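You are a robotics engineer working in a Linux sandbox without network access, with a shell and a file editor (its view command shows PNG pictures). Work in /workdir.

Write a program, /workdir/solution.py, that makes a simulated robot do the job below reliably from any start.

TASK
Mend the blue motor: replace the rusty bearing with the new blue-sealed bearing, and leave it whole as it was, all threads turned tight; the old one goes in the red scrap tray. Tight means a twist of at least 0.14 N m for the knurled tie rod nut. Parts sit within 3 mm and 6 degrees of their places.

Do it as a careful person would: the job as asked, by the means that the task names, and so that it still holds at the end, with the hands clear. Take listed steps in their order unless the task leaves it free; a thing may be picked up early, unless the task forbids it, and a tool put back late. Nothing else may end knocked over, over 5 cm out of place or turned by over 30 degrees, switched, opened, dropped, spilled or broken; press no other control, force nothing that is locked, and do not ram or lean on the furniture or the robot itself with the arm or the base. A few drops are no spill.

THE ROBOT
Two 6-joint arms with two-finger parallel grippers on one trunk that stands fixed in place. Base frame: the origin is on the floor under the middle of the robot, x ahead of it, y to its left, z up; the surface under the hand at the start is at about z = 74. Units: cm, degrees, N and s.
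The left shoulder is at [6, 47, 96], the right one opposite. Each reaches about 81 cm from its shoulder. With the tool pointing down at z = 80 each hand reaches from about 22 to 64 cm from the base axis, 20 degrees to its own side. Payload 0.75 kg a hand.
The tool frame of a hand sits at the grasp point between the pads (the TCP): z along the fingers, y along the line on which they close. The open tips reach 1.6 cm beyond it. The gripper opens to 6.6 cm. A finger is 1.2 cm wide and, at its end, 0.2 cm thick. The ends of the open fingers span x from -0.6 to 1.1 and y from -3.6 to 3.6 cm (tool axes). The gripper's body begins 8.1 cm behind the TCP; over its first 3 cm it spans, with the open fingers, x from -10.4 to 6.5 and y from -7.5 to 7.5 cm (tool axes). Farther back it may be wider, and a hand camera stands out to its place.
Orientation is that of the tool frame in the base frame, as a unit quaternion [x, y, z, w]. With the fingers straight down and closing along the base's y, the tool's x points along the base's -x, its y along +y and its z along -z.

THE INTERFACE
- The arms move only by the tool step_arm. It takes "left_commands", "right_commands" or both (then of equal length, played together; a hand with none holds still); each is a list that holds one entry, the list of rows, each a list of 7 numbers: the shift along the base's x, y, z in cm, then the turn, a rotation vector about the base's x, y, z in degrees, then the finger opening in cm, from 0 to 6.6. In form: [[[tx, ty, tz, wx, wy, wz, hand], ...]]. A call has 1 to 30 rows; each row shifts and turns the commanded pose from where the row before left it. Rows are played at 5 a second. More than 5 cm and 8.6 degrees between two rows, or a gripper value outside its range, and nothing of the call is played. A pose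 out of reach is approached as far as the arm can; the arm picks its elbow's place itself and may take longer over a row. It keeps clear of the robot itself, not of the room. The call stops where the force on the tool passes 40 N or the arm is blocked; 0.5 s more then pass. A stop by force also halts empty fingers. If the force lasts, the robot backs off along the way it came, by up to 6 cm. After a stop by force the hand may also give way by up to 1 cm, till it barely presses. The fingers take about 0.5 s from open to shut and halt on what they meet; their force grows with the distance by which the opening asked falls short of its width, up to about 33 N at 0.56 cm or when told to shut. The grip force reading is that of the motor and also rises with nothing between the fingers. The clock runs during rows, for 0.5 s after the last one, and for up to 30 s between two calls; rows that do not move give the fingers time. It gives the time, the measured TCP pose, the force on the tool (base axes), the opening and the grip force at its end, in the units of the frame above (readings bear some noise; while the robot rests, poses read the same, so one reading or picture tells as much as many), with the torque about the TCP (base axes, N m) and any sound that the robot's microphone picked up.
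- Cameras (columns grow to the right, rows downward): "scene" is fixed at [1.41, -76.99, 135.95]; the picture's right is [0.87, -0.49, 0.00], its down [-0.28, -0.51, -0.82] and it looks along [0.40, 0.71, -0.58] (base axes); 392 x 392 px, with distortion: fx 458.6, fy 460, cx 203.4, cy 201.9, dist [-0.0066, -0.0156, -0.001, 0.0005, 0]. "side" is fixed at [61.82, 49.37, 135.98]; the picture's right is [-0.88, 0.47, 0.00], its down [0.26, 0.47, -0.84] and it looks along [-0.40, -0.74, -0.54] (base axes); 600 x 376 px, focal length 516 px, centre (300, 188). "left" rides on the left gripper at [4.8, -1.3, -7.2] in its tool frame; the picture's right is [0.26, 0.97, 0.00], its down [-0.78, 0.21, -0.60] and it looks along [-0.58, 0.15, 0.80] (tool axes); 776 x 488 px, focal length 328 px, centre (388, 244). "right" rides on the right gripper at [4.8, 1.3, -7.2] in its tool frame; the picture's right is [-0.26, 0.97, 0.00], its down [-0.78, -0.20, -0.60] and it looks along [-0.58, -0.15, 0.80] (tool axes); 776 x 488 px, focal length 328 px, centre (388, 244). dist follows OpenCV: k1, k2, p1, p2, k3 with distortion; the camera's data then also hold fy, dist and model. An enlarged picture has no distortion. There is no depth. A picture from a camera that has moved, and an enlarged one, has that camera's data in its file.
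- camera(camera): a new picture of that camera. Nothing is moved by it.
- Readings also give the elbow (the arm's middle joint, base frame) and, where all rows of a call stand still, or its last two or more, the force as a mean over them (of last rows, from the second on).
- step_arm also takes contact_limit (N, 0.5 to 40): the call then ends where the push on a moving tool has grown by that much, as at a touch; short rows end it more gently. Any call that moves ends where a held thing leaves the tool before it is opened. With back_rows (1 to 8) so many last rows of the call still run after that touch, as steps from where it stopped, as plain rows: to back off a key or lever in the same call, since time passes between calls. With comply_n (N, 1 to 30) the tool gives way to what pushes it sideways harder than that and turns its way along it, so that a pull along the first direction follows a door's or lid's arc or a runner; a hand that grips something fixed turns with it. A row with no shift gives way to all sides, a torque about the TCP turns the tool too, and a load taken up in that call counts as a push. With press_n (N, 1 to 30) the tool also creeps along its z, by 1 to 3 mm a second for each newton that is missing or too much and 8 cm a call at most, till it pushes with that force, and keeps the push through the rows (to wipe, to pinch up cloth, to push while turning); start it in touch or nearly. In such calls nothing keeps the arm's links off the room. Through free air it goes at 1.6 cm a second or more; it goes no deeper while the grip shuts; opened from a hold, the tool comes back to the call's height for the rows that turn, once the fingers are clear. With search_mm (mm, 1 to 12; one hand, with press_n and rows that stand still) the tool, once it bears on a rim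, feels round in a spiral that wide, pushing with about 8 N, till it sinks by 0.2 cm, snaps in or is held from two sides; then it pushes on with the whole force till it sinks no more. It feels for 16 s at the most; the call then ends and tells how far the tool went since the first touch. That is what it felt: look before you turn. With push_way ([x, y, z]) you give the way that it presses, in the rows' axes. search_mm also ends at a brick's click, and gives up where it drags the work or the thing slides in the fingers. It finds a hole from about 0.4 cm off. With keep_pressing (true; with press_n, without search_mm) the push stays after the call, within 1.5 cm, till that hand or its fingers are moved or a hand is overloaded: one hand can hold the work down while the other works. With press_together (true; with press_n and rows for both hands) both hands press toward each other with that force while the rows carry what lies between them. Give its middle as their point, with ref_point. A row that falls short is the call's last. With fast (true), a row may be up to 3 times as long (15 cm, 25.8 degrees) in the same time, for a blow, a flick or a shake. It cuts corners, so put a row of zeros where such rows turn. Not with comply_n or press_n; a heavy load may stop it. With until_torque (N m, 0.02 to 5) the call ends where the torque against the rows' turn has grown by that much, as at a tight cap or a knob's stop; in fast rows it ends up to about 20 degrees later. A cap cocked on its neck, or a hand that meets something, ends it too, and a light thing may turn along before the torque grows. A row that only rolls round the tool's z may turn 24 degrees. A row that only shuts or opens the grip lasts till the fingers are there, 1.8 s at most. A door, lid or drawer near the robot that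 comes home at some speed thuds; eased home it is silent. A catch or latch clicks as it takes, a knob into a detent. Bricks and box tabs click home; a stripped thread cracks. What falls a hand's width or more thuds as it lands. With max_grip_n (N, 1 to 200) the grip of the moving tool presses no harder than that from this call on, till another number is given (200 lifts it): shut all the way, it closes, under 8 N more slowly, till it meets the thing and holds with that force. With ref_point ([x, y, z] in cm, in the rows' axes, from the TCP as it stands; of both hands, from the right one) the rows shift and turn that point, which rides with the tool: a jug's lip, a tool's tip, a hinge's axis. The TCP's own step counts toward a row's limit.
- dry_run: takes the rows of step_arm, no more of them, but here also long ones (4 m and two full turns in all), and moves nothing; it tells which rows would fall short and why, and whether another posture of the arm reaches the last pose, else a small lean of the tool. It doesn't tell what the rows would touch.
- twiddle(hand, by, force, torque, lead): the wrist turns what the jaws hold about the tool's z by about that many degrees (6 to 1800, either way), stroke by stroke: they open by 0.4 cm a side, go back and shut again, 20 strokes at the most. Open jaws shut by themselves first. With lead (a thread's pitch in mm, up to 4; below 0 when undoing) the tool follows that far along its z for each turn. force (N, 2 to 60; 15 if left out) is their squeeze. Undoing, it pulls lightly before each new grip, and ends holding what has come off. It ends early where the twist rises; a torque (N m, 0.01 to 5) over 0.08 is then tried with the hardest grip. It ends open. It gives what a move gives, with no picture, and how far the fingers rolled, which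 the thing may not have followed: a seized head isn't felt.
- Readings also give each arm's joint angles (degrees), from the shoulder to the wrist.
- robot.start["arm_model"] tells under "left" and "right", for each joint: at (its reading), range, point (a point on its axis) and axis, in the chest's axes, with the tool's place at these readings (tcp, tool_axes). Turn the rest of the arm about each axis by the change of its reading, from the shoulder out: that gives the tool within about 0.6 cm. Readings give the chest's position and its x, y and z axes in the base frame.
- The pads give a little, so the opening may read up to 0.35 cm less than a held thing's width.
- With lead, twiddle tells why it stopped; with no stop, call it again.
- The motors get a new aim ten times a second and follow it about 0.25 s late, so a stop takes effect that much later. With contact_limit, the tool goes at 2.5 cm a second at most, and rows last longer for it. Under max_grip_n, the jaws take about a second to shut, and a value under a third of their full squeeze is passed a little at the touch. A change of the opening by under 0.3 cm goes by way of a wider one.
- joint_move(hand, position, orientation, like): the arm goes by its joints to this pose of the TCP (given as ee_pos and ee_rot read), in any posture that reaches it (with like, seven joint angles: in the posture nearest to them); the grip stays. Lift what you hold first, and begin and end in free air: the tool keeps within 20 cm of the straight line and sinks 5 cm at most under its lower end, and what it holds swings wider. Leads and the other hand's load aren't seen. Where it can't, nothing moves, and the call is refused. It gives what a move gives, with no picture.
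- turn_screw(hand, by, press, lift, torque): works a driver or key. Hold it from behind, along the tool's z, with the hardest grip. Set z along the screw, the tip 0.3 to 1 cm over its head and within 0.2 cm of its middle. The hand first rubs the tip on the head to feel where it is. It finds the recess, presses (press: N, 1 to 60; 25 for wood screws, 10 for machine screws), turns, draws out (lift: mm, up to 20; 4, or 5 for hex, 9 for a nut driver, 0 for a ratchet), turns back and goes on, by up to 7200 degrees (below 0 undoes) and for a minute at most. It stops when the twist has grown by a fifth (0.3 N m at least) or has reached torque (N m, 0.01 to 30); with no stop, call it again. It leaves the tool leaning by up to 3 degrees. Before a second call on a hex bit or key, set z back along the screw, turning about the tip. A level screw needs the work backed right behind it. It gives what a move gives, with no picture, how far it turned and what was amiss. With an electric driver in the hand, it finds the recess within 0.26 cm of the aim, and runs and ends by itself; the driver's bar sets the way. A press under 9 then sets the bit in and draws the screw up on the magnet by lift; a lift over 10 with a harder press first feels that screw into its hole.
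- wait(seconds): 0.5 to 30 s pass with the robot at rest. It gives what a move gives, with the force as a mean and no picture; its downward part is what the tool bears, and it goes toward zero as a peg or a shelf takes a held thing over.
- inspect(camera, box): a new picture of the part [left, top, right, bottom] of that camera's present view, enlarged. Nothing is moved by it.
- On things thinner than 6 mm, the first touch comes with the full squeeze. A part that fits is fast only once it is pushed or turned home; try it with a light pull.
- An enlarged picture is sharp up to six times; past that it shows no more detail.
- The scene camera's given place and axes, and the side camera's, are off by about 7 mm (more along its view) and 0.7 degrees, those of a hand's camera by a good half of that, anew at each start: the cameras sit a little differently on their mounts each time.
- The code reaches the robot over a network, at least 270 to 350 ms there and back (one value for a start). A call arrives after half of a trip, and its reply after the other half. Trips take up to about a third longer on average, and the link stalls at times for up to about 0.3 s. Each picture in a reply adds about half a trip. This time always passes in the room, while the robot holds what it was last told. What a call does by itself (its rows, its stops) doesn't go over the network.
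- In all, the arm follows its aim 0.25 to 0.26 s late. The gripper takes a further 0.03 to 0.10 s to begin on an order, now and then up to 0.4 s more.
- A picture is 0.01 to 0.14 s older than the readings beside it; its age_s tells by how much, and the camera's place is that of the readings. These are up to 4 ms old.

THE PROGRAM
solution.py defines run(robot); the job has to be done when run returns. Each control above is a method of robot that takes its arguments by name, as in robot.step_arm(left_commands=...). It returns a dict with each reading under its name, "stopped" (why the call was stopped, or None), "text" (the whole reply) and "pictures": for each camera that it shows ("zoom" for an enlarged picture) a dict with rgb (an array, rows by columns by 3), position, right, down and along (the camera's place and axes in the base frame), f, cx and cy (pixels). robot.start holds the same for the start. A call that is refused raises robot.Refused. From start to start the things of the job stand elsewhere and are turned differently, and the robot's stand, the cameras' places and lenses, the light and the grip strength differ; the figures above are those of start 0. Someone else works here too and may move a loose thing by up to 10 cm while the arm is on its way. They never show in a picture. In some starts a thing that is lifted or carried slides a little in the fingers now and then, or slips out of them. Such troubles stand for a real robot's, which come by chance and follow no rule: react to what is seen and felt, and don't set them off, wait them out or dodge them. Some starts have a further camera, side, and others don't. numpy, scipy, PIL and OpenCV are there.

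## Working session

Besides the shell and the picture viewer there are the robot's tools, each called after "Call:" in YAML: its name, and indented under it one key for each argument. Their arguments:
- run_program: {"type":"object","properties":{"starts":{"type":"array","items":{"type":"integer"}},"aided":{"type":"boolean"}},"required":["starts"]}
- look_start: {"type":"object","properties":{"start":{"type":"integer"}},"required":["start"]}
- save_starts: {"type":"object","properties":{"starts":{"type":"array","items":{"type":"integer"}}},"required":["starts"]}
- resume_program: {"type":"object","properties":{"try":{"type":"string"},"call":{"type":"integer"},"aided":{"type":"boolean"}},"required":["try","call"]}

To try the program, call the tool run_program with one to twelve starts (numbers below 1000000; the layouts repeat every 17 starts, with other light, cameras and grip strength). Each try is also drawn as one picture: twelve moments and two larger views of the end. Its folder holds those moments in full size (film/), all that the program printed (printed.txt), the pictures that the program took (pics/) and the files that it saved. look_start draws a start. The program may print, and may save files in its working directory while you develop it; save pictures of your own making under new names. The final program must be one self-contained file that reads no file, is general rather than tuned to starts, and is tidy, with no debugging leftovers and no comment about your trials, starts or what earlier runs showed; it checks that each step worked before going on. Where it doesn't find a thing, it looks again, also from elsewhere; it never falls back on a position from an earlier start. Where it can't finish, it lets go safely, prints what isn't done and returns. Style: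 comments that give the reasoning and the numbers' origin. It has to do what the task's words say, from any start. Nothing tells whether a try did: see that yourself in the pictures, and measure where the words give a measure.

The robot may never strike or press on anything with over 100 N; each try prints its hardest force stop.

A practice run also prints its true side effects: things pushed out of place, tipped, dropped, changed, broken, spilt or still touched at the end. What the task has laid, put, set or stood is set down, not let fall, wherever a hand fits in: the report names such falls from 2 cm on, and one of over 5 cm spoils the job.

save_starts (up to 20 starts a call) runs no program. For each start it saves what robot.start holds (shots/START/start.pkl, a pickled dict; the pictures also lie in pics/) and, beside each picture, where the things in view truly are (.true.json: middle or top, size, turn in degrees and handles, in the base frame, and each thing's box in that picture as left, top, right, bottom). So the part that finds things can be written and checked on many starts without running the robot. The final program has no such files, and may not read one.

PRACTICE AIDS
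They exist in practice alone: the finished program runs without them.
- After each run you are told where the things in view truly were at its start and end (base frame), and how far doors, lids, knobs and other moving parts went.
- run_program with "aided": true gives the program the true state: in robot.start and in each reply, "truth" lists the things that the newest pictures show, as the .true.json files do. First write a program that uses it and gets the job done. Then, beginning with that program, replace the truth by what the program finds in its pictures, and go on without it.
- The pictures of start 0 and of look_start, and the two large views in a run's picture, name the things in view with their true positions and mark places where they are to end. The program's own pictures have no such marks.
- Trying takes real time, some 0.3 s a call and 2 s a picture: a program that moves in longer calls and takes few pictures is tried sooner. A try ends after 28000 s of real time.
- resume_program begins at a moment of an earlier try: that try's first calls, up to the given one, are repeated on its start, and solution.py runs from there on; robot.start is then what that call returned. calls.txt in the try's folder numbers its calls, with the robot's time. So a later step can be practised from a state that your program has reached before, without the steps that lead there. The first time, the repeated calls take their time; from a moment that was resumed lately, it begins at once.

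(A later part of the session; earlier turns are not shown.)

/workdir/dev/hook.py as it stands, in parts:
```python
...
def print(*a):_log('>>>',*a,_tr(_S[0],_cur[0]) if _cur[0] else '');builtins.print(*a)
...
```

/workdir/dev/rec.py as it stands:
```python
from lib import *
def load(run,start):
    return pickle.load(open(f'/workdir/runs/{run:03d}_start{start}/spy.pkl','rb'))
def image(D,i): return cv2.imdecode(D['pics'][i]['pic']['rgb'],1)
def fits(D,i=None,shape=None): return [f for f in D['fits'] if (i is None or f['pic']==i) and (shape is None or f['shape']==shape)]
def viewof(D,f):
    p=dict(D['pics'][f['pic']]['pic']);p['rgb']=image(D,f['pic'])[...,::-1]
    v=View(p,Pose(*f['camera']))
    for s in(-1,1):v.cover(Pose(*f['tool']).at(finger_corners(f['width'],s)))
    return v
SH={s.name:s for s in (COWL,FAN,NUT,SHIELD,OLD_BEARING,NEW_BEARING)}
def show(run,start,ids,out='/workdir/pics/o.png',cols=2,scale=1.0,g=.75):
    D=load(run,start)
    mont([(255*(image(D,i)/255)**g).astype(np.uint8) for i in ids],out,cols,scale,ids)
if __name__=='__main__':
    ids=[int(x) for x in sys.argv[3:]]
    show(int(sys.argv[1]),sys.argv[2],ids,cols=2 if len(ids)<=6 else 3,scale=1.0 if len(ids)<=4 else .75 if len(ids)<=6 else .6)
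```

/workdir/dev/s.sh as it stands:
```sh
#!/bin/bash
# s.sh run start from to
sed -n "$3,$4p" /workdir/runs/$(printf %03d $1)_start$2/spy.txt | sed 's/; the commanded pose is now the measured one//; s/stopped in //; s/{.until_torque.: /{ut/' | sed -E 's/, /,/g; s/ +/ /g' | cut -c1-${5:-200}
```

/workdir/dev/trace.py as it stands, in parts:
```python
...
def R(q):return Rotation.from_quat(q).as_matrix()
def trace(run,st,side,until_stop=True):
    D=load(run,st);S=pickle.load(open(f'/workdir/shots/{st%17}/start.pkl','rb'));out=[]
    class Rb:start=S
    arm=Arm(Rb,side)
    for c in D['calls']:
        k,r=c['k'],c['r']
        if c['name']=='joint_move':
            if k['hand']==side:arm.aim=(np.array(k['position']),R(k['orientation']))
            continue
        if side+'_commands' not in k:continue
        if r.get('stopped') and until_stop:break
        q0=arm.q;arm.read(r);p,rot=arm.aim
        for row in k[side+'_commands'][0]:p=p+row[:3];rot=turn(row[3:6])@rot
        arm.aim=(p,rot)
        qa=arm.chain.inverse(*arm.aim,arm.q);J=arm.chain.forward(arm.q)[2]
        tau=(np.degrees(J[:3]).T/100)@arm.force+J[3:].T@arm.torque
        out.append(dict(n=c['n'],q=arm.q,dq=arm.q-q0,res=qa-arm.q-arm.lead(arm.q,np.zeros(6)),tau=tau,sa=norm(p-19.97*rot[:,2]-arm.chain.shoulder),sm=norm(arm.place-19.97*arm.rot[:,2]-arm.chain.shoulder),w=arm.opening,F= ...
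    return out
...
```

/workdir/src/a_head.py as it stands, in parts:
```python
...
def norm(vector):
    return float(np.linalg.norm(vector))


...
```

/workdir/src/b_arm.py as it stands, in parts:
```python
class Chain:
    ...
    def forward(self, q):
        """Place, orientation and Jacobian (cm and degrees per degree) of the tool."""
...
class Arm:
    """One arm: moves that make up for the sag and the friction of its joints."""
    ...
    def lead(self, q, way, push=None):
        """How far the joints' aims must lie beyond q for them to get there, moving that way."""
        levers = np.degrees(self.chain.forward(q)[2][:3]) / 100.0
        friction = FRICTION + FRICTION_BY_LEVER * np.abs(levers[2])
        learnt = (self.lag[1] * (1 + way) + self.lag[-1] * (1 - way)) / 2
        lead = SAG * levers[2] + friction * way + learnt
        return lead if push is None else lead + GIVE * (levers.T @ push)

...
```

```bash
cd /workdir/dev && python3 trace.py
```

```text
start 4 776
  J3 0 20 26 res [-0.15 -2.78  6.02 -0.04 -3.48  0.25] res+give*tau [-0.13 -2.85  6.09 -0.02 -3.81  0.25] sd [0.87 0.87 2.04] ds -0.28 q-qr -0.11
  J3 20 26 325 res [-0.12 -1.97  3.34 -0.04 -1.93  0.17] res+give*tau [-0.01 -1.91  3.2   0.05 -4.15  0.17] sd [0.88 1.29 2.07] ds -0.17 q-qr 0.09
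  J3 26 32 75 res [-0.14 -1.3   1.77 -0.11 -1.2   0.14] res+give*tau [-0.03 -1.34  1.58 -0.05 -1.86  0.15] sd [1.09 0.87 2.86] ds -0.11 q-qr 0.11
  J3 32 40 50 res [-0.01 -0.5   0.77  0.06 -0.43  0.12] res+give*tau [ 0.12 -0.56  0.61 -0.02 -1.85  0.16] sd [0.9  0.68 2.73] ds -0.04 q-qr 0.02
  J3 40 50 42 res [-0.1  -0.8   0.28  0.18 -0.26  0.21] res+give*tau [-0.11 -0.58  0.27  0.29 -0.94  0.21] sd [1.   0.47 2.62] ds 0.02 q-qr -0.01
  J3 50 70 85 res [-0.04  0.06  0.13  0.07 -0.08  0.13] res+give*tau [-0.1   0.03  0.06 -0.14 -0.59  0.15] sd [0.61 0.42 1.43] ds 0.05 q-qr 0.02
  J3 70 130 173 res [-0.23  0.66  0.04  0.24 -0.25 -0.16] res+give*tau [-0.22  0.5   0.01  0.27 -0.22 -0.19] sd [0.59 0.26 0.85] ds 0.09 q-qr -0.01
start 10 631
  J3 0 20 4 res [  0.14  -3.51   8.16   0.15  -4.54 -39.99] res+give*tau [  0.07  -3.35   8.44   0.18  -3.03 -39.97] sd [4.59 6.4  5.09] ds -0.31 q-qr -0.59
  J3 20 26 7 res [ 0.05 -1.16  2.26 -0.04 -1.39  0.15] res+give*tau [ 0.02 -1.35  2.66 -0.15 -2.9   0.09] sd [1.69 3.77 3.17] ds -0.12 q-qr -0.10
  J3 26 32 21 res [ 0.04 -0.78  1.4   0.02 -0.92 -0.03] res+give*tau [ 0.06 -0.89  1.69  0.06 -2.36 -0.01] sd [1.56 2.22 3.61] ds -0.10 q-qr -0.10
  J3 32 40 99 res [ 0.1  -2.1   2.44 -0.06 -1.32  0.3 ] res+give*tau [ 0.06 -2.12  2.24 -0.03 -4.    0.25] sd [1.07 1.34 2.93] ds -0.27 q-qr -0.07
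  J3 40 50 268 res [ 0.11 -1.99  2.23 -0.06 -1.3   0.26] res+give*tau [ 0.04 -1.99  1.91  0.08 -4.64  0.27] sd [0.84 0.63 2.44] ds -0.28 q-qr -0.07
  J3 50 70 51 res [ 0.02  0.06  0.08  0.06 -0.06 -0.11] res+give*tau [-0.04  0.02 -0.07 -0.08 -0.66 -0.12] sd [0.58 0.38 1.25] ds 0.07 q-qr -0.03
  J3 70 130 172 res [ 0.04  0.48  0.46 -0.02 -0.52 -0.04] res+give*tau [ 0.04  0.35  0.39 -0.05 -0.59 -0.02] sd [1.82 0.68 2.16] ds -0.05 q-qr -0.03
start 12 289
  J3 26 32 4 res [ 0.03  0.75 -0.69 -0.2   0.26  0.18] res+give*tau [ 0.32  0.81 -0.59  0.34  0.84  0.22] sd [0.89 0.82 3.  ] ds 0.08 q-qr -0.07
  J3 32 40 60 res [ 0.04  0.66 -0.87  0.07  0.58  0.11] res+give*tau [-0.    0.52 -0.98 -0.1   0.14  0.11] sd [0.91 0.69 2.49] ds 0.14 q-qr -0.09
  J3 40 50 32 res [ 0.02  0.03 -0.03 -0.09 -0.27  0.05] res+give*tau [ 0.11  0.21  0.14 -0.1  -0.53  0.06] sd [0.81 0.45 2.14] ds 0.06 q-qr -0.03
  J3 50 70 41 res [-0.03  0.06  0.08  0.02 -0.1   0.03] res+give*tau [ 0.03  0.11 -0.02  0.25 -0.52 -0.01] sd [0.63 0.46 1.33] ds 0.06 q-qr -0.02
  J3 70 130 134 res [ 0.06  0.52  0.13  0.01 -0.09  0.03] res+give*tau [ 0.02  0.4  -0.03 -0.13 -0.57  0.05] sd [0.58 0.42 0.94] ds 0.09 q-qr -0.02
start 3 93
  J3 40 50 43 res [ 0.02  0.16 -0.25  0.05 -0.02 -0.1 ] res+give*tau [ 0.03  0.22 -0.18 -0.01 -0.18 -0.06] sd [0.67 0.45 1.74] ds 0.11 q-qr -0.01
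  J3 50 70 23 res [ 0.02  1.01 -0.42  0.06  0.16 -0.17] res+give*tau [-0.16  0.52 -0.55 -0.14 -0.07 -0.18] sd [0.79 0.41 1.96] ds 0.14 q-qr 0.02
  J3 70 130 25 res [-0.02  0.06 -0.13  0.06 -0.07 -0.09] res+give*tau [-0.    0.13 -0.08 -0.09 -0.38 -0.11] sd [0.53 0.44 0.83] ds 0.19 q-qr -0.02
start 6 280
  J3 40 50 5 res [-0.07 -0.12  0.53  0.05 -0.2  -0.13] res+give*tau [-0.08 -0.13  0.98 -0.25 -0.19 -0.21] sd [0.82 0.58 1.45] ds -0.02 q-qr 0.02
  J3 50 70 150 res [-0.04 -0.33  0.66 -0.01 -0.26 -0.08] res+give*tau [-0.08 -0.33  0.56 -0.07 -0.7  -0.06] sd [0.76 0.5  1.67] ds -0.06 q-qr 0.01
  J3 70 130 107 res [-0.05  0.05  0.2   0.05 -0.09 -0.1 ] res+give*tau [-0.1   0.09  0.16 -0.   -0.17 -0.13] sd [0.53 0.37 0.8 ] ds 0.05 q-qr 0.02
```

```bash
cd /workdir && grep -n "" runs/021_start10/log.txt | sed -n '/fit \[end shield\]/,+16p' | head -24 | cut -c1-220; dev/s.sh 21 10 236 275 190
```

```text
64:[224 t500] fit [end shield]
65:    [228 t509] examine end shield -> True [56.14 34.9  74.02] y120.3 t0.0 q0.82 slant[ 1.88 -0.74 -0.01] T[56.1, 34.9, 75.0] y-59.0 t0 pic26 fits[0.82, 0.82]
66:    [230 t513] examine end shield -> True [56.11 34.92 74.02] y120.4 t0.0 q0.87 slant[ 1.78 -0.57 -0.01] T[56.1, 34.9, 75.0] y-59.0 t0 pic27 fits[0.87, 0.87]
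67:  [233 t519] approach end shield -> True roll -1 lean 0.3 stretch 52.0 miss [ 0.05  0.1  -0.07]
68:  [235 t523] insert [left]
69:    [239 t532] measure_hold end shield -> [42.07  4.86 90.26] y88.5 t0.4 q0.78 inhand[0.34 0.01 2.38] turn[ 0.04 -0.12 -0.02] T[42.2, 4.9, 91.3] y-90.0 t0 pic28
70:    [244 t539] sink end shield -> 6.32 F[ 10. -12.   1.] T[42.2, 4.9, 91.3] y-90.0 t0
71:    [245 t539] measure_hold end shield -> [42.07  4.9  90.31] y88.9 t0.3 q0.77 inhand[0.34 0.01 2.39] turn[-0.03  0.01 -0.03] T[42.2, 4.9, 91.3] y-90.0 t0 pic29
72:    [247 t542] measure_hold end shield -> [42.07  4.85 91.26] y89.0 t0.3 q0.79 inhand[0.34 0.01 2.38] turn[0.08 0.05 0.03] T[42.2, 4.9, 92.3] y-90.0 t0 pic30
73:    [253 t552] sink end shield -> 6.58 F[ 11. -14.  -0.] T[42.3, 5.0, 91.6] y-90.0 t0
74:    [254 t552] measure_hold end shield -> [42.17  4.94 90.57] y88.7 t0.3 q0.80 inhand[0.34 0.01 2.39] turn[-0.1  -0.07 -0.03] T[42.3, 5.0, 91.4] y-90.0 t0 pic31
75:    [256 t554] measure_hold end shield -> [42.2   4.91 91.46] y88.7 t0.5 q0.82 inhand[0.34 0.01 2.38] turn[0.19 0.1  0.06] T[42.3, 4.9, 92.5] y-90.0 t0 pic32
76:    [264 t567] sink end shield -> 5.48 F[ 10. -11.  -0.] T[42.1, 5.0, 90.5] y-88.0 t1
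77:    [265 t567] measure_hold end shield -> [41.93  5.02 89.47] y90.7 t0.4 q0.81 inhand[0.34 0.01 2.38] turn[-0.08 -0.04 -0.03] T[42.1, 5.0, 90.5] y-88.0 t1 pic33
78:    [267 t570] measure_hold end shield -> [42.05  4.9  91.29] y90.6 t0.9 q0.82 inhand[0.34 0.01 2.39] turn[-0.05  0.03 -0.03] T[42.2, 4.9, 92.3] y-88.0 t1 pic34
79:    [277 t585] sink end shield -> 4.76 F[ 10. -11.  -0.] T[41.9, 4.8, 89.7] y-92.0 t1
80:    [278 t585] measure_hold end shield -> [41.81  4.72 88.75] y86.7 t0.6 q0.81 inhand[0.34 0.01 2.38] turn[ 0.05 -0.04  0.06] T[41.9, 4.8, 89.7] y-92.0 t1 pic35
122:[427 t799] fit [end shield]
123:    [430 t802] examine end shield -> True [23.99 12.69 73.89] y-45.2 t0.0 q0.82 slant[ 0.39 -0.98  0.01] T[24.1, 12.9, 75.0] y135.0 t0 pic60 fits[0.82, 0.82]
124:    [433 t808] examine end shield -> True [23.97 12.76 73.89] y-45.0 t0.0 q0.71 slant[ 0.33 -0.5   0.  ] T[24.1, 12.9, 75.0] y135.0 t0 pic61 fits[0.71, 0.69]
125:  [436 t813] approach end shield -> True roll -117 lean 0.1 stretch 38.5 miss [-0.02  0.06  0.06]
126:  [438 t818] insert [left]
127:    [443 t827] measure_hold end shield -> [41.96  4.82 90.04] y89.0 t0.6 q0.79 inhand[0.44 0.02 2.45] turn[-0.31  0.56 -0.11] T[42.1, 4.8, 91.1] y-90.0 t1 pic62
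128:    [448 t835] sink end shield -> 6.32 F[ 4. -4. -2.] T[42.0, 4.8, 91.3] y-90.0 t0
236 l t526.0 n11 [-0.56,0.28,15.29,0.6,-0.01,0.67] 0.0 -> [56.18,35.0,92.74] F[1.0,-0.2,-6.0] Tz-0.02 w4.26 g33.1 T[55.9,35.1,91.4] y-58.0 t1
237 l t530.4 n17 [-14.42,-30.51,-1.55,-0.3,1.45,-31.65] 0.0 -> [42.03,4.65,92.8] F[-11.4,12.4,-4.9] Tz-0.03 w4.26 g33.0 T[41.9,4.9,91.4] y-89.0 t0
238 l t531.8 n3 [0.27,0.31,0.8,-0.77,-1.47,-0.73] 0.0 -> [42.28,4.6,92.65] F[9.8,-11.6,0.9] Tz0.02 w4.26 g33.2 T[42.2,4.9,91.3] y-90.0 t0
239 inspect {'camera': 'left','box': [112,0,673,352]} pic28
240 l t533.8 n3 [0.0,-0.01,0.21,-0.27,0.51,0.66] 0.0 -> [42.27,4.71,92.42] F[12.7,-13.9,0.7] Tz0.03 w4.26 g32.7 T[42.2,5.0,91.1] y-90.0 t0
241 l t535.3 n3 [-0.29,-0.14,0.23,0.19,-0.2,-0.42] 0.0 -> [42.12,4.78,92.48] F[5.4,-6.6,-4.1] Tz-0.02 w4.26 g33.3 T[42.0,5.1,91.1] y-90.0 t0
242 l t536.7 n3 [0.21,0.06,0.0,-0.19,-0.17,0.21] 0.0 -> [42.07,4.82,92.59] F[-1.5,2.2,-6.6] Tz0.0 w4.26 g32.7 T[42.0,5.1,91.2] y-90.0 t0
243 l t538.2 n3 [0.01,-0.01,0.0,-0.02,-0.01,0.0] 0.0 -> [42.1,4.8,92.66] F[0.1,1.8,-4.9] Tz0.02 w4.26 g33.4 T[42.0,5.1,91.3] y-90.0 t0
244 l t539.4 n2 [0.01,-0.01,-0.46,0.0,-0.0,-0.0] 0.0 -> [42.28,4.65,92.7] F[9.5,-11.7,1.3] Tz-0.04 w4.26 g33.2 T[42.2,4.9,91.3] y-90.0 t0
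245 inspect {'camera': 'left','box': [112,0,674,353]} pic29
246 l t542.0 n6 [0.19,-0.11,0.09,1.16,0.88,0.18] 0.0 -> [42.3,4.58,93.64] F[-10.3,12.6,-5.9] Tz0.0 w4.26 g32.6 T[42.2,4.9,92.3] y-90.0 t0
247 inspect {'camera': 'left','box': [112,0,674,353]} pic30
248 l t544.1 n3 [0.11,0.35,1.37,-1.17,-0.98,-0.44] 0.0 -> [42.45,4.76,93.58] F[13.9,-15.4,1.0] Tz-0.01 w4.26 g33.5 T[42.3,5.0,92.2] y-90.0 t0
249 l t545.5 n3 [-0.29,-0.25,0.0,-0.01,0.05,0.57] 0.0 -> [42.38,4.73,93.56] F[14.7,-16.3,0.5] Tz-0.01 w4.26 g33.1 T[42.3,5.0,92.2] y-90.0 t0
250 l t547.0 n3 [0.19,0.16,0.0,-0.18,0.17,-0.57] 0.0 -> [42.38,4.72,93.6] F[10.3,-12.6,-0.7] Tz0.0 w4.26 g33.0 T[42.3,5.0,92.2] y-90.0 t0
251 l t548.5 n3 [-0.1,-0.09,-0.01,0.38,-0.42,0.14] 0.0 -> [42.51,4.82,93.6] F[11.6,-13.3,-0.8] Tz0.02 w4.26 g33.1 T[42.4,5.1,92.2] y-90.0 t0
252 l t550.2 n4 [-0.01,-0.03,-0.51,-0.33,0.39,-0.28] 0.0 -> [42.42,4.68,93.3] F[12.5,-14.5,0.7] Tz0.01 w4.26 g32.7 T[42.3,4.9,91.9] y-90.0 t0
253 l t551.9 n4 [0.07,0.03,-0.47,0.13,-0.13,0.41] 0.0 -> [42.39,4.7,92.96] F[10.9,-14.1,-0.2] Tz-0.02 w4.26 g33.0 T[42.3,5.0,91.6] y-90.0 t0
254 inspect {'camera': 'left','box': [112,0,674,353]} pic31
255 l t554.5 n6 [0.13,-0.15,-0.13,0.99,1.13,0.01] 0.0 -> [42.45,4.64,93.84] F[-10.4,13.1,-5.2] Tz-0.01 w4.26 g32.9 T[42.3,4.9,92.5] y-90.0 t0
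256 inspect {'camera': 'left','box': [112,0,675,353]} pic32
257 l t556.6 n3 [-0.48,0.24,1.28,-0.83,-1.23,2.27] 0.0 -> [42.19,4.79,93.86] F[8.8,-9.4,-2.1] Tz-0.04 w4.26 g32.7 T[42.1,5.1,92.5] y-87.0 t1
258 l t558.1 n3 [0.15,0.11,0.0,-0.28,0.24,-0.49] 0.0 -> [42.18,4.82,93.79] F[13.7,-15.5,0.5] Tz-0.01 w4.26 g32.9 T[42.1,5.1,92.4] y-88.0 t0
259 l t559.5 n3 [-0.18,-0.04,-0.0,0.16,0.24,0.15] 0.0 -> [42.06,4.86,93.83] F[8.8,-10.3,-1.6] Tz0.01 w4.26 g33.1 T[41.9,5.1,92.5] y-88.0 t0
260 l t560.7 n2 [0.12,-0.04,-0.49,-0.08,-0.32,0.02] 0.0 -> [42.17,4.7,93.61] F[11.0,-13.5,-0.4] Tz0.02 w4.26 g32.5 T[42.1,5.0,92.2] y-88.0 t1
261 l t562.4 n4 [0.01,-0.01,-0.48,0.0,-0.0,-0.0] 0.0 -> [42.12,4.79,92.89] F[14.0,-14.6,-0.5] Tz0.03 w4.26 g33.2 T[42.0,5.1,91.5] y-88.0 t0
262 l t564.0 n4 [0.01,-0.01,-0.48,0.0,-0.0,-0.0] 0.0 -> [42.07,4.81,92.3] F[10.8,-13.8,-0.6] Tz-0.01 w4.26 g33.1 T[42.0,5.1,90.9] y-88.0 t0
263 l t565.2 n2 [0.13,0.09,-0.48,0.0,-0.0,0.16] 0.0 -> [42.11,4.79,91.96] F[12.4,-14.3,-0.2] Tz0.0 w4.26 g32.6 T[42.0,5.1,90.6] y-88.0 t0
264 l t566.9 n4 [-0.1,-0.11,-0.48,-0.0,0.0,-0.16] 0.0 -> [42.15,4.78,91.86] F[9.5,-11.4,-0.5] Tz0.0 w4.26 g33.0 T[42.1,5.0,90.5] y-88.0 t1
265 inspect {'camera': 'left','box': [112,0,674,353]} pic33
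266 l t569.6 n6 [0.13,-0.18,1.1,0.25,0.18,-0.01] 0.0 -> [42.25,4.68,93.68] F[-9.8,11.5,-5.3] Tz-0.02 w4.26 g33.6 T[42.2,4.9,92.3] y-88.0 t1
267 inspect {'camera': 'left','box': [112,0,674,353]} pic34
268 l t571.7 n3 [-0.43,-0.23,-0.44,0.88,1.05,-4.56] 0.0 -> [41.97,4.57,93.39] F[-5.9,6.0,-2.4] Tz0.04 w4.26 g32.6 T[41.9,4.9,92.0] y-92.0 t0
269 l t573.1 n3 [0.02,0.13,1.62,-1.13,-1.41,0.37] 0.0 -> [42.04,4.56,93.55] F[13.6,-15.4,-1.8] Tz-0.03 w4.26 g32.9 T[41.9,4.8,92.2] y-92.0 t0
270 l t574.5 n3 [-0.05,-0.04,0.0,-0.08,0.09,-0.03] 0.0 -> [42.03,4.57,93.57] F[13.0,-16.3,0.0] Tz-0.01 w4.26 g33.2 T[41.9,4.8,92.2] y-92.0 t0
271 l t576.0 n3 [-0.01,-0.01,-0.0,0.0,0.0,-0.02] 0.0 -> [41.99,4.55,93.6] F[2.6,-2.4,-5.0] Tz0.02 w4.26 g32.9 T[41.9,4.8,92.2] y-92.0 t0
272 l t577.5 n2 [0.15,0.1,-0.55,0.0,-0.0,0.18] 0.0 -> [41.96,4.52,93.11] F[9.5,-10.3,-1.9] Tz0.02 w4.26 g33.6 T[41.9,4.8,91.7] y-92.0 t0
273 l t578.7 n2 [0.01,-0.01,-0.47,0.0,-0.0,-0.0] 0.0 -> [41.99,4.52,92.67] F[13.0,-14.7,-0.1] Tz0.04 w4.26 g32.7 T[41.9,4.8,91.3] y-92.0 t0
274 l t580.4 n4 [0.01,-0.01,-0.47,0.0,-0.0,-0.0] 0.0 -> [41.97,4.56,92.11] F[13.3,-15.6,-0.7] Tz0.01 w4.26 g33.0 T[41.8,4.8,90.7] y-92.0 t0
275 l t581.7 n2 [0.01,-0.01,-0.47,0.0,-0.0,-0.0] 0.0 -> [41.98,4.53,91.83] F[11.7,-14.3,-0.6] Tz0.0 w4.26 g33.3 T[41.9,4.8,90.4] y-92.0 t0
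```

```bash
cd /workdir/dev && cat > t1.py <<'E'
from trace import *
T=trace(21,10,'left')
D=load(21,10);C={c['n']:c for c in D['calls']}
for t in T:
    if 235<=t['n']<=275:
        r=C[t['n']]['r']
        print(t['n'],'q',t['q'][[1,2,4]].round(1),'dq',t['dq'][[1,2,4]].round(2),'res',t['res'][[1,2,4]].round(2),'tau',t['tau'][[1,2,4]].round(1),'T',r['left_ft_torque'],'el',r['left_elbow'])
E
python3 t1.py
```

```text
235 q [46.4 73.1 61.4] dq [-1.36 -0.07  1.75] res [-1.54  0.54 -0.46] tau [ 2.7 -0.2 -1.3] T [0.0, -0.14, -0.05] el [31.28, 41.11, 112.38]
236 q [35.7 62.2 83.4] dq [-10.63 -10.86  22.07] res [-1.59  0.21 -0.54] tau [ 2.9  1.3 -0.4] T [-0.09, -0.18, -0.02] el [27.99, 42.0, 116.94]
237 q [46.2 43.3 91. ] dq [ 10.42 -18.94   7.6 ] res [ 0.14  0.63 -0.57] tau [3.1 4.6 3.2] T [-0.15, -0.11, -0.03] el [22.76, 27.81, 112.6]
238 q [46.3 43.3 90.4] dq [ 0.15 -0.   -0.6 ] res [-1.94  2.68 -1.6 ] tau [-0.8 -3.1 -2.9] T [0.12, 0.14, 0.02] el [22.99, 27.61, 112.37]
240 q [46.3 43.7 90.2] dq [-0.    0.45 -0.18] res [-1.75  1.5  -0.74] tau [-0.9 -3.8 -3.6] T [0.22, 0.06, 0.03] el [23.09, 27.44, 112.32]
241 q [46.3 43.7 90.7] dq [-0.03 -0.05  0.49] res [-1.97  1.55 -0.99] tau [ 1.9 -0.6 -1.8] T [-0.11, -0.05, -0.02] el [23.09, 27.44, 112.32]
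242 q [46.2 43.6 91. ] dq [-0.09 -0.04  0.24] res [-1.88  1.59 -1.48] tau [3.6 2.3 0.4] T [-0.14, -0.05, 0.0] el [23.14, 27.97, 112.48]
243 q [46.2 43.5 91. ] dq [-0.   -0.13  0.03] res [-1.87  1.72 -1.53] tau [2.6 1.6 0.1] T [-0.13, -0.08, 0.02] el [23.14, 27.97, 112.48]
244 q [46.1 43.7 90.2] dq [-0.13  0.16 -0.8 ] res [-1.73  2.42 -1.59] tau [-1.1 -3.2 -2.8] T [0.07, 0.17, -0.04] el [23.14, 27.97, 112.48]
246 q [47.1 40.  93.4] dq [ 0.99 -3.65  3.16] res [-0.21  1.24 -0.99] tau [3.5 4.6 3.1] T [-0.15, -0.07, 0.0] el [22.9, 27.12, 112.04]
248 q [46.8 40.5 93. ] dq [-0.21  0.51 -0.33] res [-2.31  2.41 -1.54] tau [-0.9 -3.9 -3.9] T [0.13, 0.16, -0.01] el [23.04, 27.55, 111.99]
249 q [46.5 41.1 92.6] dq [-0.31  0.61 -0.47] res [-2.    1.8  -1.06] tau [-0.6 -4.  -4.1] T [0.11, 0.23, -0.01] el [23.03, 27.36, 112.39]
250 q [46.5 41.1 92.6] dq [-0.02 -0.04  0.02] res [-1.98  1.83 -1.08] tau [ 0.2 -2.7 -3.1] T [0.19, 0.06, 0.0] el [23.23, 27.28, 112.35]
251 q [46.3 41.5 92.1] dq [-0.25  0.45 -0.43] res [-1.74  1.38 -0.65] tau [ 0.1 -3.  -3.4] T [0.03, 0.1, 0.02] el [23.05, 27.76, 112.4]
252 q [46.4 41.8 91.7] dq [ 0.15  0.31 -0.44] res [-1.93  2.14 -1.2 ] tau [-0.7 -3.7 -3.7] T [0.16, 0.06, 0.01] el [23.05, 27.76, 112.4]
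253 q [46.2 42.9 90.8] dq [-0.22  1.06 -0.89] res [-1.73  2.01 -1.22] tau [-0.2 -3.2 -3.4] T [0.09, 0.17, -0.02] el [23.05, 27.76, 112.4]
255 q [47.5 38.7 94.3] dq [ 1.33 -4.17  3.5 ] res [-0.5   1.67 -1.29] tau [3.1 4.4 3.2] T [-0.13, -0.09, -0.01] el [23.34, 27.23, 112.02]
257 q [45.9 41.7 92.6] dq [-1.62  2.98 -1.76] res [-2.28  2.51 -1.45] tau [ 0.7 -1.9 -2.7] T [-0.18, -0.03, -0.04] el [22.83, 27.6, 112.64]
258 q [45.5 42.5 91.9] dq [-0.37  0.82 -0.65] res [-1.91  1.69 -0.83] tau [-0.6 -3.9 -4. ] T [0.17, 0.08, -0.01] el [22.66, 27.67, 112.46]
259 q [45.5 42.6 92.2] dq [-0.07  0.05  0.27] res [-1.84  1.63 -0.83] tau [ 0.6 -2.1 -2.7] T [0.03, -0.08, 0.01] el [22.79, 27.91, 112.75]
260 q [45.5 43.  91.3] dq [ 0.03  0.37 -0.91] res [-1.9   2.28 -1.16] tau [-0.  -3.1 -3.3] T [0.07, 0.15, 0.02] el [22.79, 27.91, 112.75]
261 q [45.5 44.4 90.2] dq [-0.01  1.4  -1.08] res [-1.89  1.81 -1.02] tau [-0.2 -3.7 -3.9] T [0.1, 0.14, 0.03] el [22.79, 27.91, 112.75]
262 q [45.3 45.8 88.9] dq [-0.14  1.39 -1.25] res [-1.73  1.3  -0.67] tau [-0.2 -3.3 -3.4] T [0.05, 0.16, -0.01] el [22.74, 27.95, 112.67]
263 q [45.3 46.4 88.1] dq [-0.01  0.67 -0.81] res [-1.68  1.48 -0.75] tau [-0.5 -3.7 -3.6] T [0.14, 0.11, 0.0] el [22.74, 27.95, 112.67]
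264 q [45.3 46.6 87.8] dq [ 0.    0.18 -0.29] res [-1.61  2.1  -1.33] tau [-0.1 -2.8 -2.8] T [0.11, 0.17, 0.0] el [22.74, 27.95, 112.67]
266 q [45.2 43.4 90.7] dq [-0.15 -3.19  2.83] res [-0.32  1.1  -0.79] tau [3.1 4.3 2.9] T [-0.16, -0.09, -0.02] el [22.74, 27.95, 112.67]
268 q [46.5 41.4 92.7] dq [ 1.36 -1.97  2.  ] res [-0.32  1.37 -1.02] tau [1.6 2.4 1.7] T [0.01, 0.07, 0.04] el [22.67, 27.7, 112.46]
269 q [46.2 41.8 92.2] dq [-0.38  0.39 -0.48] res [-2.12  1.92 -1.07] tau [ 0.7 -3.2 -3.9] T [0.07, 0.16, -0.03] el [23.09, 27.66, 112.7]
270 q [46.3 41.5 92.5] dq [ 0.15 -0.31  0.32] res [-2.26  2.22 -1.39] tau [-0.4 -3.8 -4. ] T [0.05, 0.17, -0.01] el [23.09, 27.66, 112.7]
271 q [46.1 41.9 92.2] dq [-0.23  0.37 -0.3 ] res [-2.03  1.85 -1.09] tau [ 2.5  0.6 -0.9] T [-0.19, -0.07, 0.02] el [22.81, 27.42, 112.35]
272 q [46.  42.9 91.2] dq [-0.04  1.01 -0.97] res [-2.03  1.96 -1.2 ] tau [ 0.7 -2.1 -2.7] T [0.03, 0.1, 0.02] el [22.81, 27.42, 112.35]
273 q [46.1 43.7 90.4] dq [ 0.05  0.74 -0.8 ] res [-2.09  2.12 -1.31] tau [-0.4 -3.7 -3.8] T [0.08, 0.16, 0.04] el [22.86, 27.41, 112.66]
274 q [46.  44.9 89.4] dq [-0.08  1.22 -1.09] res [-1.99  1.77 -1.1 ] tau [-0.2 -3.8 -3.9] T [0.1, 0.17, 0.01] el [22.82, 27.73, 112.79]
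275 q [46.  45.4 88.7] dq [-0.    0.54 -0.64] res [-1.95  2.05 -1.32] tau [-0.3 -3.5 -3.5] T [0.12, 0.12, 0.0] el [22.82, 27.73, 112.79]
```

```bash
cd /workdir/dev && cat > t2.py <<'E'
from trace import *
import sys
for st in map(int,sys.argv[1:]):
  S=pickle.load(open(f'/workdir/shots/{st%17}/start.pkl','rb'))
  class Rb:start=S
  arm=Arm(Rb,'left')
  T=trace(21,st,'left');rows=[]
  for t in T:
    if (np.abs(t['dq'][[0,1,2]])>[0,.8,.8]).all():
        way=np.sign(t['dq'])*(np.abs(t['dq'])>.3)
        e=t['res']-(arm.lead(t['q'],way)-arm.lead(t['q'],0*way))
        J=arm.chain.forward(t['q'])[2];rows.append((t['n'],t['q'][0],t['q'][2],*(J@e),t['w']))
  rows=np.array(rows);print('start',st)
  for k in range(0,len(rows),8):
      m=np.median(rows[k:k+8],0);print(' n%4d J1 %4d J3 %3d'%tuple(m[:3]),m[3:6].round(2),m[6:9].round(1),'w%.1f'%m[9])
E
python3 t2.py 10 4 12
```

```text
start 10
 n  22 J1   39 J3  61 [-0.01 -0.03  0.02] [-0.1 -0.1 -0.1] w6.6
 n  44 J1   45 J3  65 [ 0.02 -0.01 -0.01] [-0.  -0.2  0. ] w6.6
 n  91 J1   45 J3  66 [ 0.01 -0.03 -0.06] [-0.1 -0.1 -0. ] w6.6
 n 131 J1   51 J3  31 [-0.13 -0.04  0.04] [-0.2  0.  -0.1] w6.6
 n 154 J1   29 J3  65 [0.06 0.06 0.01] [-0.1 -0.1  0. ] w6.6
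 n 199 J1   49 J3  90 [-0.07  0.16 -0.16] [ 0.2 -0.2  0.1] w6.6
 n 233 J1   13 J3  62 [-0.    0.17  0.08] [-0.2 -0.5  0.2] w6.6
 n 296 J1   48 J3  39 [-0.13  0.11  0.23] [-0.4 -0.4  0.3] w6.6
 n 411 J1   55 J3  74 [-0.27  0.04  0.09] [-0.2 -0.2  0.2] w6.6
 n 469 J1   48 J3  41 [-0.27  0.01  0.18] [-0.3 -0.4  0.2] w6.6
 n 602 J1   48 J3  38 [-0.31  0.06  0.13] [-0.3 -0.2  0.4] w6.6
 n 643 J1   61 J3 109 [-0.12  0.17 -0.31] [-0.3  0.3  0.5] w6.6
 n 674 J1   48 J3  37 [-0.14  0.1  -0.24] [-0.3 -0.4  0.4] w6.6
 n 709 J1   55 J3  73 [-0.07  0.16 -0.36] [-0.2 -0.3  0.5] w6.6
 n 739 J1   48 J3  35 [-0.11 -0.03 -0.26] [  -1.5   -0.6 -132.2] w6.6
start 4
 n  23 J1   39 J3  78 [-0.04  0.04  0.04] [-0.1 -0.  -0.1] w6.6
 n  51 J1   39 J3  67 [0.05 0.09 0.04] [-0.1 -0.1  0. ] w6.6
 n 105 J1   46 J3  33 [-0.01 -0.03  0.12] [-0.1 -0.1  0.1] w6.6
 n 158 J1   29 J3  57 [ 0.06 -0.01  0.07] [-0.1  0.   0.1] w6.6
 n 180 J1   43 J3  56 [-0.03 -0.05  0.03] [-0.2 -0.   0.3] w6.6
 n 220 J1   60 J3  54 [-0.02  0.01 -0.  ] [-0.2 -0.   0.2] w6.6
 n 238 J1   55 J3  73 [ 0.12  0.04 -0.06] [ 0.1 -0.1  0.2] w6.6
 n 274 J1    9 J3  64 [0.03 0.09 0.12] [-0.2 -0.1  0.3] w6.6
 n 330 J1   44 J3  38 [0.07 0.07 0.04] [-0.3 -0.2  0.1] w6.6
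 n 367 J1   47 J3  23 [0.06 0.12 0.01] [-0.1 -0.2  0.1] w6.6
 n 418 J1   46 J3  23 [ 0.04  0.16 -0.14] [ 0.1 -0.   0.1] w6.6
 n 447 J1   46 J3  30 [ 0.07  0.14 -0.04] [-0.2 -0.2  0.2] w6.6
 n 500 J1   47 J3  23 [ 0.1   0.16 -0.02] [-0.3 -0.2  0.1] w6.6
 n 551 J1   47 J3  22 [ 0.11  0.14 -0.21] [-0.   0.1  0.2] w6.6
 n 585 J1   15 J3 105 [ 0.16  0.1  -0.27] [0.  0.3 0.1] w6.6
 n 608 J1   46 J3  29 [0.18 0.15 0.03] [-0.5 -0.3  0.2] w6.6
 n 647 J1   47 J3  22 [ 0.17  0.13 -0.11] [-0.3 -0.2  0.3] w6.6
 n 687 J1   47 J3  23 [ 0.14  0.2  -0.35] [-0.   0.1  0.4] w6.6
 n 726 J1   47 J3  22 [ 0.1   0.11 -0.12] [-0.2 -0.3  0.3] w6.6
 n 759 J1   47 J3  22 [ 0.1   0.11 -0.34] [0.1 0.1 0.1] w6.6
 n 787 J1   47 J3  22 [ 0.18  0.12 -0.54] [0.4 0.3 0.3] w6.6
 n 814 J1   46 J3  29 [ 0.06  0.09 -0.18] [-0.1 -0.2  0.3] w6.6
 n 856 J1   31 J3  64 [ 0.06  0.07 -0.31] [-0.  -0.1 -0. ] w6.6
 n 889 J1   47 J3  23 [ 0.07  0.09 -0.28] [ 0.  -0.1  0.1] w6.6
 n 929 J1   47 J3  22 [ 0.11  0.02 -0.38] [ 0.  -0.1 -0.1] w6.6
 n 953 J1   47 J3  22 [ 0.14  0.02 -0.55] [ 0.3  0.2 -0. ] w6.6
 n 967 J1   47 J3  24 [ 0.15  0.04 -0.45] [0.5 0.1 0.1] w6.6
start 12
 n  20 J1   45 J3  79 [ 0.   -0.05  0.04] [ 0.1  0.1 -0. ] w6.6
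 n  48 J1   44 J3  64 [ 0.03 -0.15  0.02] [-0.1 -0.1 -0.2] w6.6
 n 100 J1   44 J3  67 [-0.01 -0.13  0.  ] [-0.1 -0.2 -0. ] w6.6
 n 168 J1   31 J3  67 [ 0.05 -0.06  0.04] [-0.1 -0.4 -0.1] w6.6
 n 202 J1   25 J3  61 [ 0.05 -0.02 -0.01] [-0.2  0.   0. ] w6.6
 n 263 J1   48 J3  86 [-0.07  0.11 -0.17] [0.3 0.3 0.1] w6.6
 n 300 J1   17 J3 101 [0.09 0.01 0.02] [-0.1 -0.4  0.3] w6.6
 n 343 J1   15 J3  82 [ 0.11 -0.02  0.05] [-0.  -0.5  0.2] w6.6
```

```bash
cd /workdir/dev && sed -i 's/def trace(run,st,side,until_stop=True):/def trace(run,st,side,until_stop=True,rnd=lambda r:r):/; s/for row in k\[side+._commands.\]\[0\]:p=p+row\[:3\];rot=turn(row\[3:6\])@rot/for row in k[side+"_commands"][0]:row=rnd(np.array(row));p=p+row[:3];rot=turn(row[3:6])@rot/' trace.py && cat > t3.py <<'E'
from trace import *
import sys
def dead(th,tr):
    def f(r):
        r=r.copy()
        if norm(r[:3])<th:r[:3]=0
        if norm(r[3:6])<tr:r[3:6]=0
        return r
    return f
for name,rnd in (('none',lambda r:r),('r2',lambda r:r.round(2)),('r1',lambda r:r.round(1)),('d.01',dead(.01,.01)),('d.03',dead(.03,.05)),('d.05',dead(.05,.1))):
 out=[]
 for st in (10,4,12,6,3,7):
  S=pickle.load(open(f'/workdir/shots/{st%17}/start.pkl','rb'))
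  class Rb:start=S
  arm=Arm(Rb,'left')
  T=trace(21,st,'left',rnd=rnd);rows=[]
  for t in T:
    if (np.abs(t['dq'][[0,1,2]])>[0,.8,.8]).all():
        way=np.sign(t['dq'])*(np.abs(t['dq'])>.3)
        e=t['res']-(arm.lead(t['q'],way)-arm.lead(t['q'],0*way))
        J=arm.chain.forward(t['q'])[2];rows.append((J@e))
  rows=np.array(rows);m=np.median(rows[-30:],0);out.append(f'{m[:2].round(2)} {m[5]:.2f}')
 print(name,*out)
E
python3 t3.py; tail -3 ../runs/021_start10/calls.txt | cut -c1-400
```

```text
none [-0.11  0.13] 0.43 [0.1  0.04] 0.02 [0.05 0.01] 0.12 [-0.02  0.17] -0.07 [ 0.01 -0.02] -0.03 [0.14 0.06] -0.76
r2 [0.22 0.17] 0.18 [-0.  0.] -0.08 [0.03 0.01] 0.01 [ 0.05 -0.02] -0.01 [-0.03 -0.02] 0.03 [ 0.06 -0.03] -0.03
r1 [ 3.08 -6.32] 1.40 [-1.87 -1.47] -2.76 [-0.41  0.84] 0.12 [ 4.72 -3.22] 7.62 [-0.31  0.14] 0.09 [ 1.33 -1.54] -2.14
d.01 [-0.1   0.15] 0.35 [0.1  0.04] 0.18 [0.05 0.01] 0.11 [-0.02  0.17] -0.01 [ 0.01 -0.02] -0.04 [0.14 0.06] -0.69
d.03 [-0.22  0.03] -0.76 [ 0.16 -0.05] 1.30 [0.05 0.01] -0.04 [-0.    0.17] 0.12 [ 0.01 -0.02] -0.01 [0.14 0.06] -0.58
d.05 [ 0.04 -0.07] -1.35 [0.04 0.05] 1.88 [0.02 0.05] -0.84 [0.01 0.17] 0.37 [ 0.04 -0.  ] -0.23 [0.14 0.06] -0.14
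766 1411.9 s step_arm
767 1412.2 s camera
768 1414.4 s step_arm
```

```bash
cd /workdir && dev/s.sh 21 1 85 93 230; echo; dev/s.sh 21 1 139 147 230; echo;  dev/s.sh 21 3 162 167 230; grep -h "left the tool\|thud" runs/021_start*/log.txt | wc -l; grep -c "left the tool\|thud" runs/021_start*/spy.txt; ls runs/021_start1; tail -30 runs/021_start1/printed.txt | cut -c1-250
```

```text
85 l t196.5 n3 [-0.28,-0.17,-0.39,-0.13,-0.14,-0.51] 3.17 -> [41.92,19.36,87.51] F[4.1,-2.6,1.0] Tz0.0 w3.2 g0.0 T[42.0,19.5,86.1] y119.0 t0
86 l t198.0 n3 [0.37,0.15,0.21,-0.04,-0.36,0.44] 3.17 -> [42.02,19.5,87.49] F[-1.6,1.7,-2.5] Tz0.03 w3.2 g0.1 T[42.0,19.5,86.1] y119.0 t0
87 l t202.4 n17 [-0.14,-0.16,-0.0,-15.05,-11.04,287.22] 0.0 -> [42.11,19.64,87.55] F[1.5,-0.3,0.2] Tz0.0 w2.04 g32.5 T[42.0,19.5,86.2] y47.0 t1
88 l t204.5 n6 [0.3,-0.02,1.84,-0.58,-0.85,-0.42] 0.0 -> [42.18,19.62,88.5] F[0.0,-1.2,-5.9] Tz0.01 w2.04 g33.1 T[42.1,19.4,87.1] y47.0 t1
89 l t206.3 n5 [-0.04,0.03,1.26,-0.0,-0.0,0.0] 0.0 -> [42.16,19.67,89.77] F[1.4,-0.6,-5.2] Tz0.0 w2.04 g32.9 T[42.0,19.5,88.4] y47.0 t1
90 l t208.5 n5 [-0.06,0.12,3.25,-0.01,-0.01,0.02] 0.0 -> [42.31,19.6,93.07] F[1.3,-0.6,-4.2] Tz-0.02 w0.0 g25.6 ['heard: thud'] T[42.0,10.5,85.6] y-90.0 t0
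91 l t209.5 n9 [-0.0,0.05,-0.74,10.48,7.91,-171.77] 0.0 -> [42.31,19.58,93.1] F[0.7,-0.3,0.3] Tz-0.04 w0.0 g26.1 row 1 (left hand): the held thing left the tool T[42.0,10.5,85.6] y-90.0 t0
92 l t211.3 n4 [0.16,-0.17,1.1,-0.97,-1.26,0.0] 3.27 -> [42.38,19.5,93.25] F[1.53,-1.34,-3.26] Tz0.03 w3.34 g0.0 T[42.0,10.5,85.6] y-90.0 t0
93 l t213.6 n7 [0.07,-0.08,5.06,-0.84,-1.06,-0.13] 3.27 -> [42.65,19.35,98.23] F[0.9,-1.1,-3.7] Tz-0.03 w3.34 g0.1 T[42.0,10.5,85.6] y-90.0 t0

139 l t325.2 n16 [-0.2,0.24,-1.73,11.06,18.21,-287.44] 3.17 -> [42.32,10.93,88.06] F[5.5,-6.4,0.3] Tz0.04 w3.21 g0.5 T[42.0,10.5,86.1] y62.0 t0
140 l t326.6 n3 [-0.24,-0.66,0.19,-2.06,-0.45,-0.9] 3.17 -> [42.11,10.52,87.7] F[8.8,-8.9,-1.1] Tz-0.01 w3.16 g0.1 T[42.0,10.5,86.1] y62.0 t0
141 l t328.1 n3 [-0.08,0.08,-0.77,0.59,0.57,0.68] 3.17 -> [42.07,10.52,87.62] F[2.5,-2.4,-0.4] Tz-0.05 w3.16 g0.1 T[42.0,10.5,86.1] y62.0 t0
142 l t332.6 n17 [0.32,0.13,0.4,-11.66,-14.55,287.58] 0.0 -> [42.17,10.59,87.74] F[6.4,-6.9,3.1] Tz0.04 w2.06 g32.5 T[42.0,10.5,86.1] y-18.0 t2
143 l t334.6 n6 [0.24,-0.07,2.09,-0.94,-0.87,-0.18] 0.0 -> [42.23,10.62,88.84] F[1.2,-1.2,-4.6] Tz-0.01 w2.04 g32.9 T[42.1,10.5,87.2] y-18.0 t2
144 l t336.5 n5 [-0.03,0.03,1.25,0.04,0.02,-0.67] 0.0 -> [42.34,10.67,90.31] F[0.3,-0.2,-4.6] Tz0.05 w2.04 g32.6 T[42.2,10.5,88.7] y-18.0 t2
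145 l t339.0 n5 [0.09,0.16,3.24,-0.22,-0.44,-0.01] 0.0 -> [42.44,10.66,93.5] F[-1.9,2.9,-2.0] Tz-0.01 w0.0 g26.0 row 5 (left hand): the held thing left the tool T[42.5,10.5,86.3] y-30.0 t33
146 l t340.9 n4 [0.25,0.09,0.72,-0.8,-0.76,0.18] 3.27 -> [42.54,10.72,93.55] F[-0.66,0.41,-2.79] Tz-0.01 w3.32 g0.1 T[42.5,10.5,86.3] y-30.0 t33
147 l t343.2 n7 [0.06,0.1,5.13,-0.93,-0.81,-0.49] 3.27 -> [42.77,10.79,98.25] F[-0.1,-0.5,-3.3] Tz0.01 w3.32 g0.1 T[42.5,10.5,86.3] y-30.0 t33

162 l t382.9 n6 [-0.22,0.43,-2.99,0.89,1.07,0.08] 5.32 -> [42.34,0.31,86.82] F[0.7,-0.8,3.2] Tz-0.01 w5.28 g0.1 T[42.0,0.0,85.0] y-90.0 t0
163 l t384.3 n3 [0.24,-0.02,2.05,-1.43,-1.21,0.34] 5.32 -> [42.27,0.44,86.79] F[9.9,-11.9,-1.4] Tz-0.01 w5.28 g0.1 T[42.0,0.0,85.0] y-90.0 t0
164 l t386.3 n5 [-0.12,-0.17,-0.7,0.52,0.37,-0.09] 0.0 -> [42.28,0.42,86.83] F[-3.18,3.95,-0.1] Tz0.05 w4.16 g32.8 T[42.0,0.1,85.0] y-90.0 t0
165 l t389.8 n12 [0.15,0.16,7.32,-1.24,-0.9,0.27] 0.0 -> [42.5,0.35,93.44] F[-1.4,1.7,-0.7] Tz0.03 w0.0 g19.1 row 12 (left hand): the held thing left the tool T[42.0,0.1,85.0] y-90.0 t0
166 l t391.6 n4 [0.22,-0.14,1.77,-1.47,-1.24,0.01] 5.32 -> [42.66,0.25,93.92] F[4.81,-6.36,-1.57] Tz0.0 w5.32 g0.0 T[42.0,0.1,85.0] y-90.0 t0
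167 l t393.8 n7 [0.14,-0.07,3.81,-0.1,-0.08,0.21] 5.32 -> [42.98,0.01,99.18] F[-8.6,10.1,-3.1] Tz-0.01 w5.32 g0.2 T[42.0,0.1,85.0] y-90.0 t0
15
runs/021_start0/spy.txt:1
runs/021_start1/spy.txt:3
runs/021_start10/spy.txt:0
runs/021_start12/spy.txt:0
runs/021_start14/spy.txt:5
runs/021_start2/spy.txt:0
runs/021_start3/spy.txt:1
runs/021_start4/spy.txt:0
runs/021_start5/spy.txt:0
runs/021_start6/spy.txt:0
runs/021_start7/spy.txt:0
runs/021_start9/spy.txt:1
calls.txt
film
film.png
log.txt
pics
printed.txt
solution.py
spy.pkl
spy.txt
nut: the left arm was stopped: stopped in row 1 (left hand): the held thing left the tool; the commanded pose is now the measured one
nut: the left arm was stopped: stopped in row 5 (left hand): the held thing left the tool; the commanded pose is now the measured one
end shield: the fingers shut to 1.2 cm, not on the end shield
rusty bearing: the fingers shut to 1.2 cm, not on the rusty bearing
rusty bearing: the fingers shut to 1.1 cm, not on the rusty bearing
rusty bearing: the fingers shut to 1.1 cm, not on the rusty bearing
rusty bearing: the fingers shut to 1.2 cm, not on the rusty bearing
rusty bearing: the fingers shut to 1.2 cm, not on the rusty bearing
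rusty bearing: the fingers shut to 1.2 cm, not on the rusty bearing
CRASH ob(robot).work()
    ~~~~~~~~~~~~~~~^^
  File "solution.py", line 1219, in work
    self.persist(self.scrap, old)
    ~~~~~~~~~~~~^^^^^^^^^^^^^^^^^
  File "solution.py", line 1194, in persist
    raise Trouble(f"giving up at the {part.shape.name}")
<run_path>.Trouble: giving up at the rusty bearing
```

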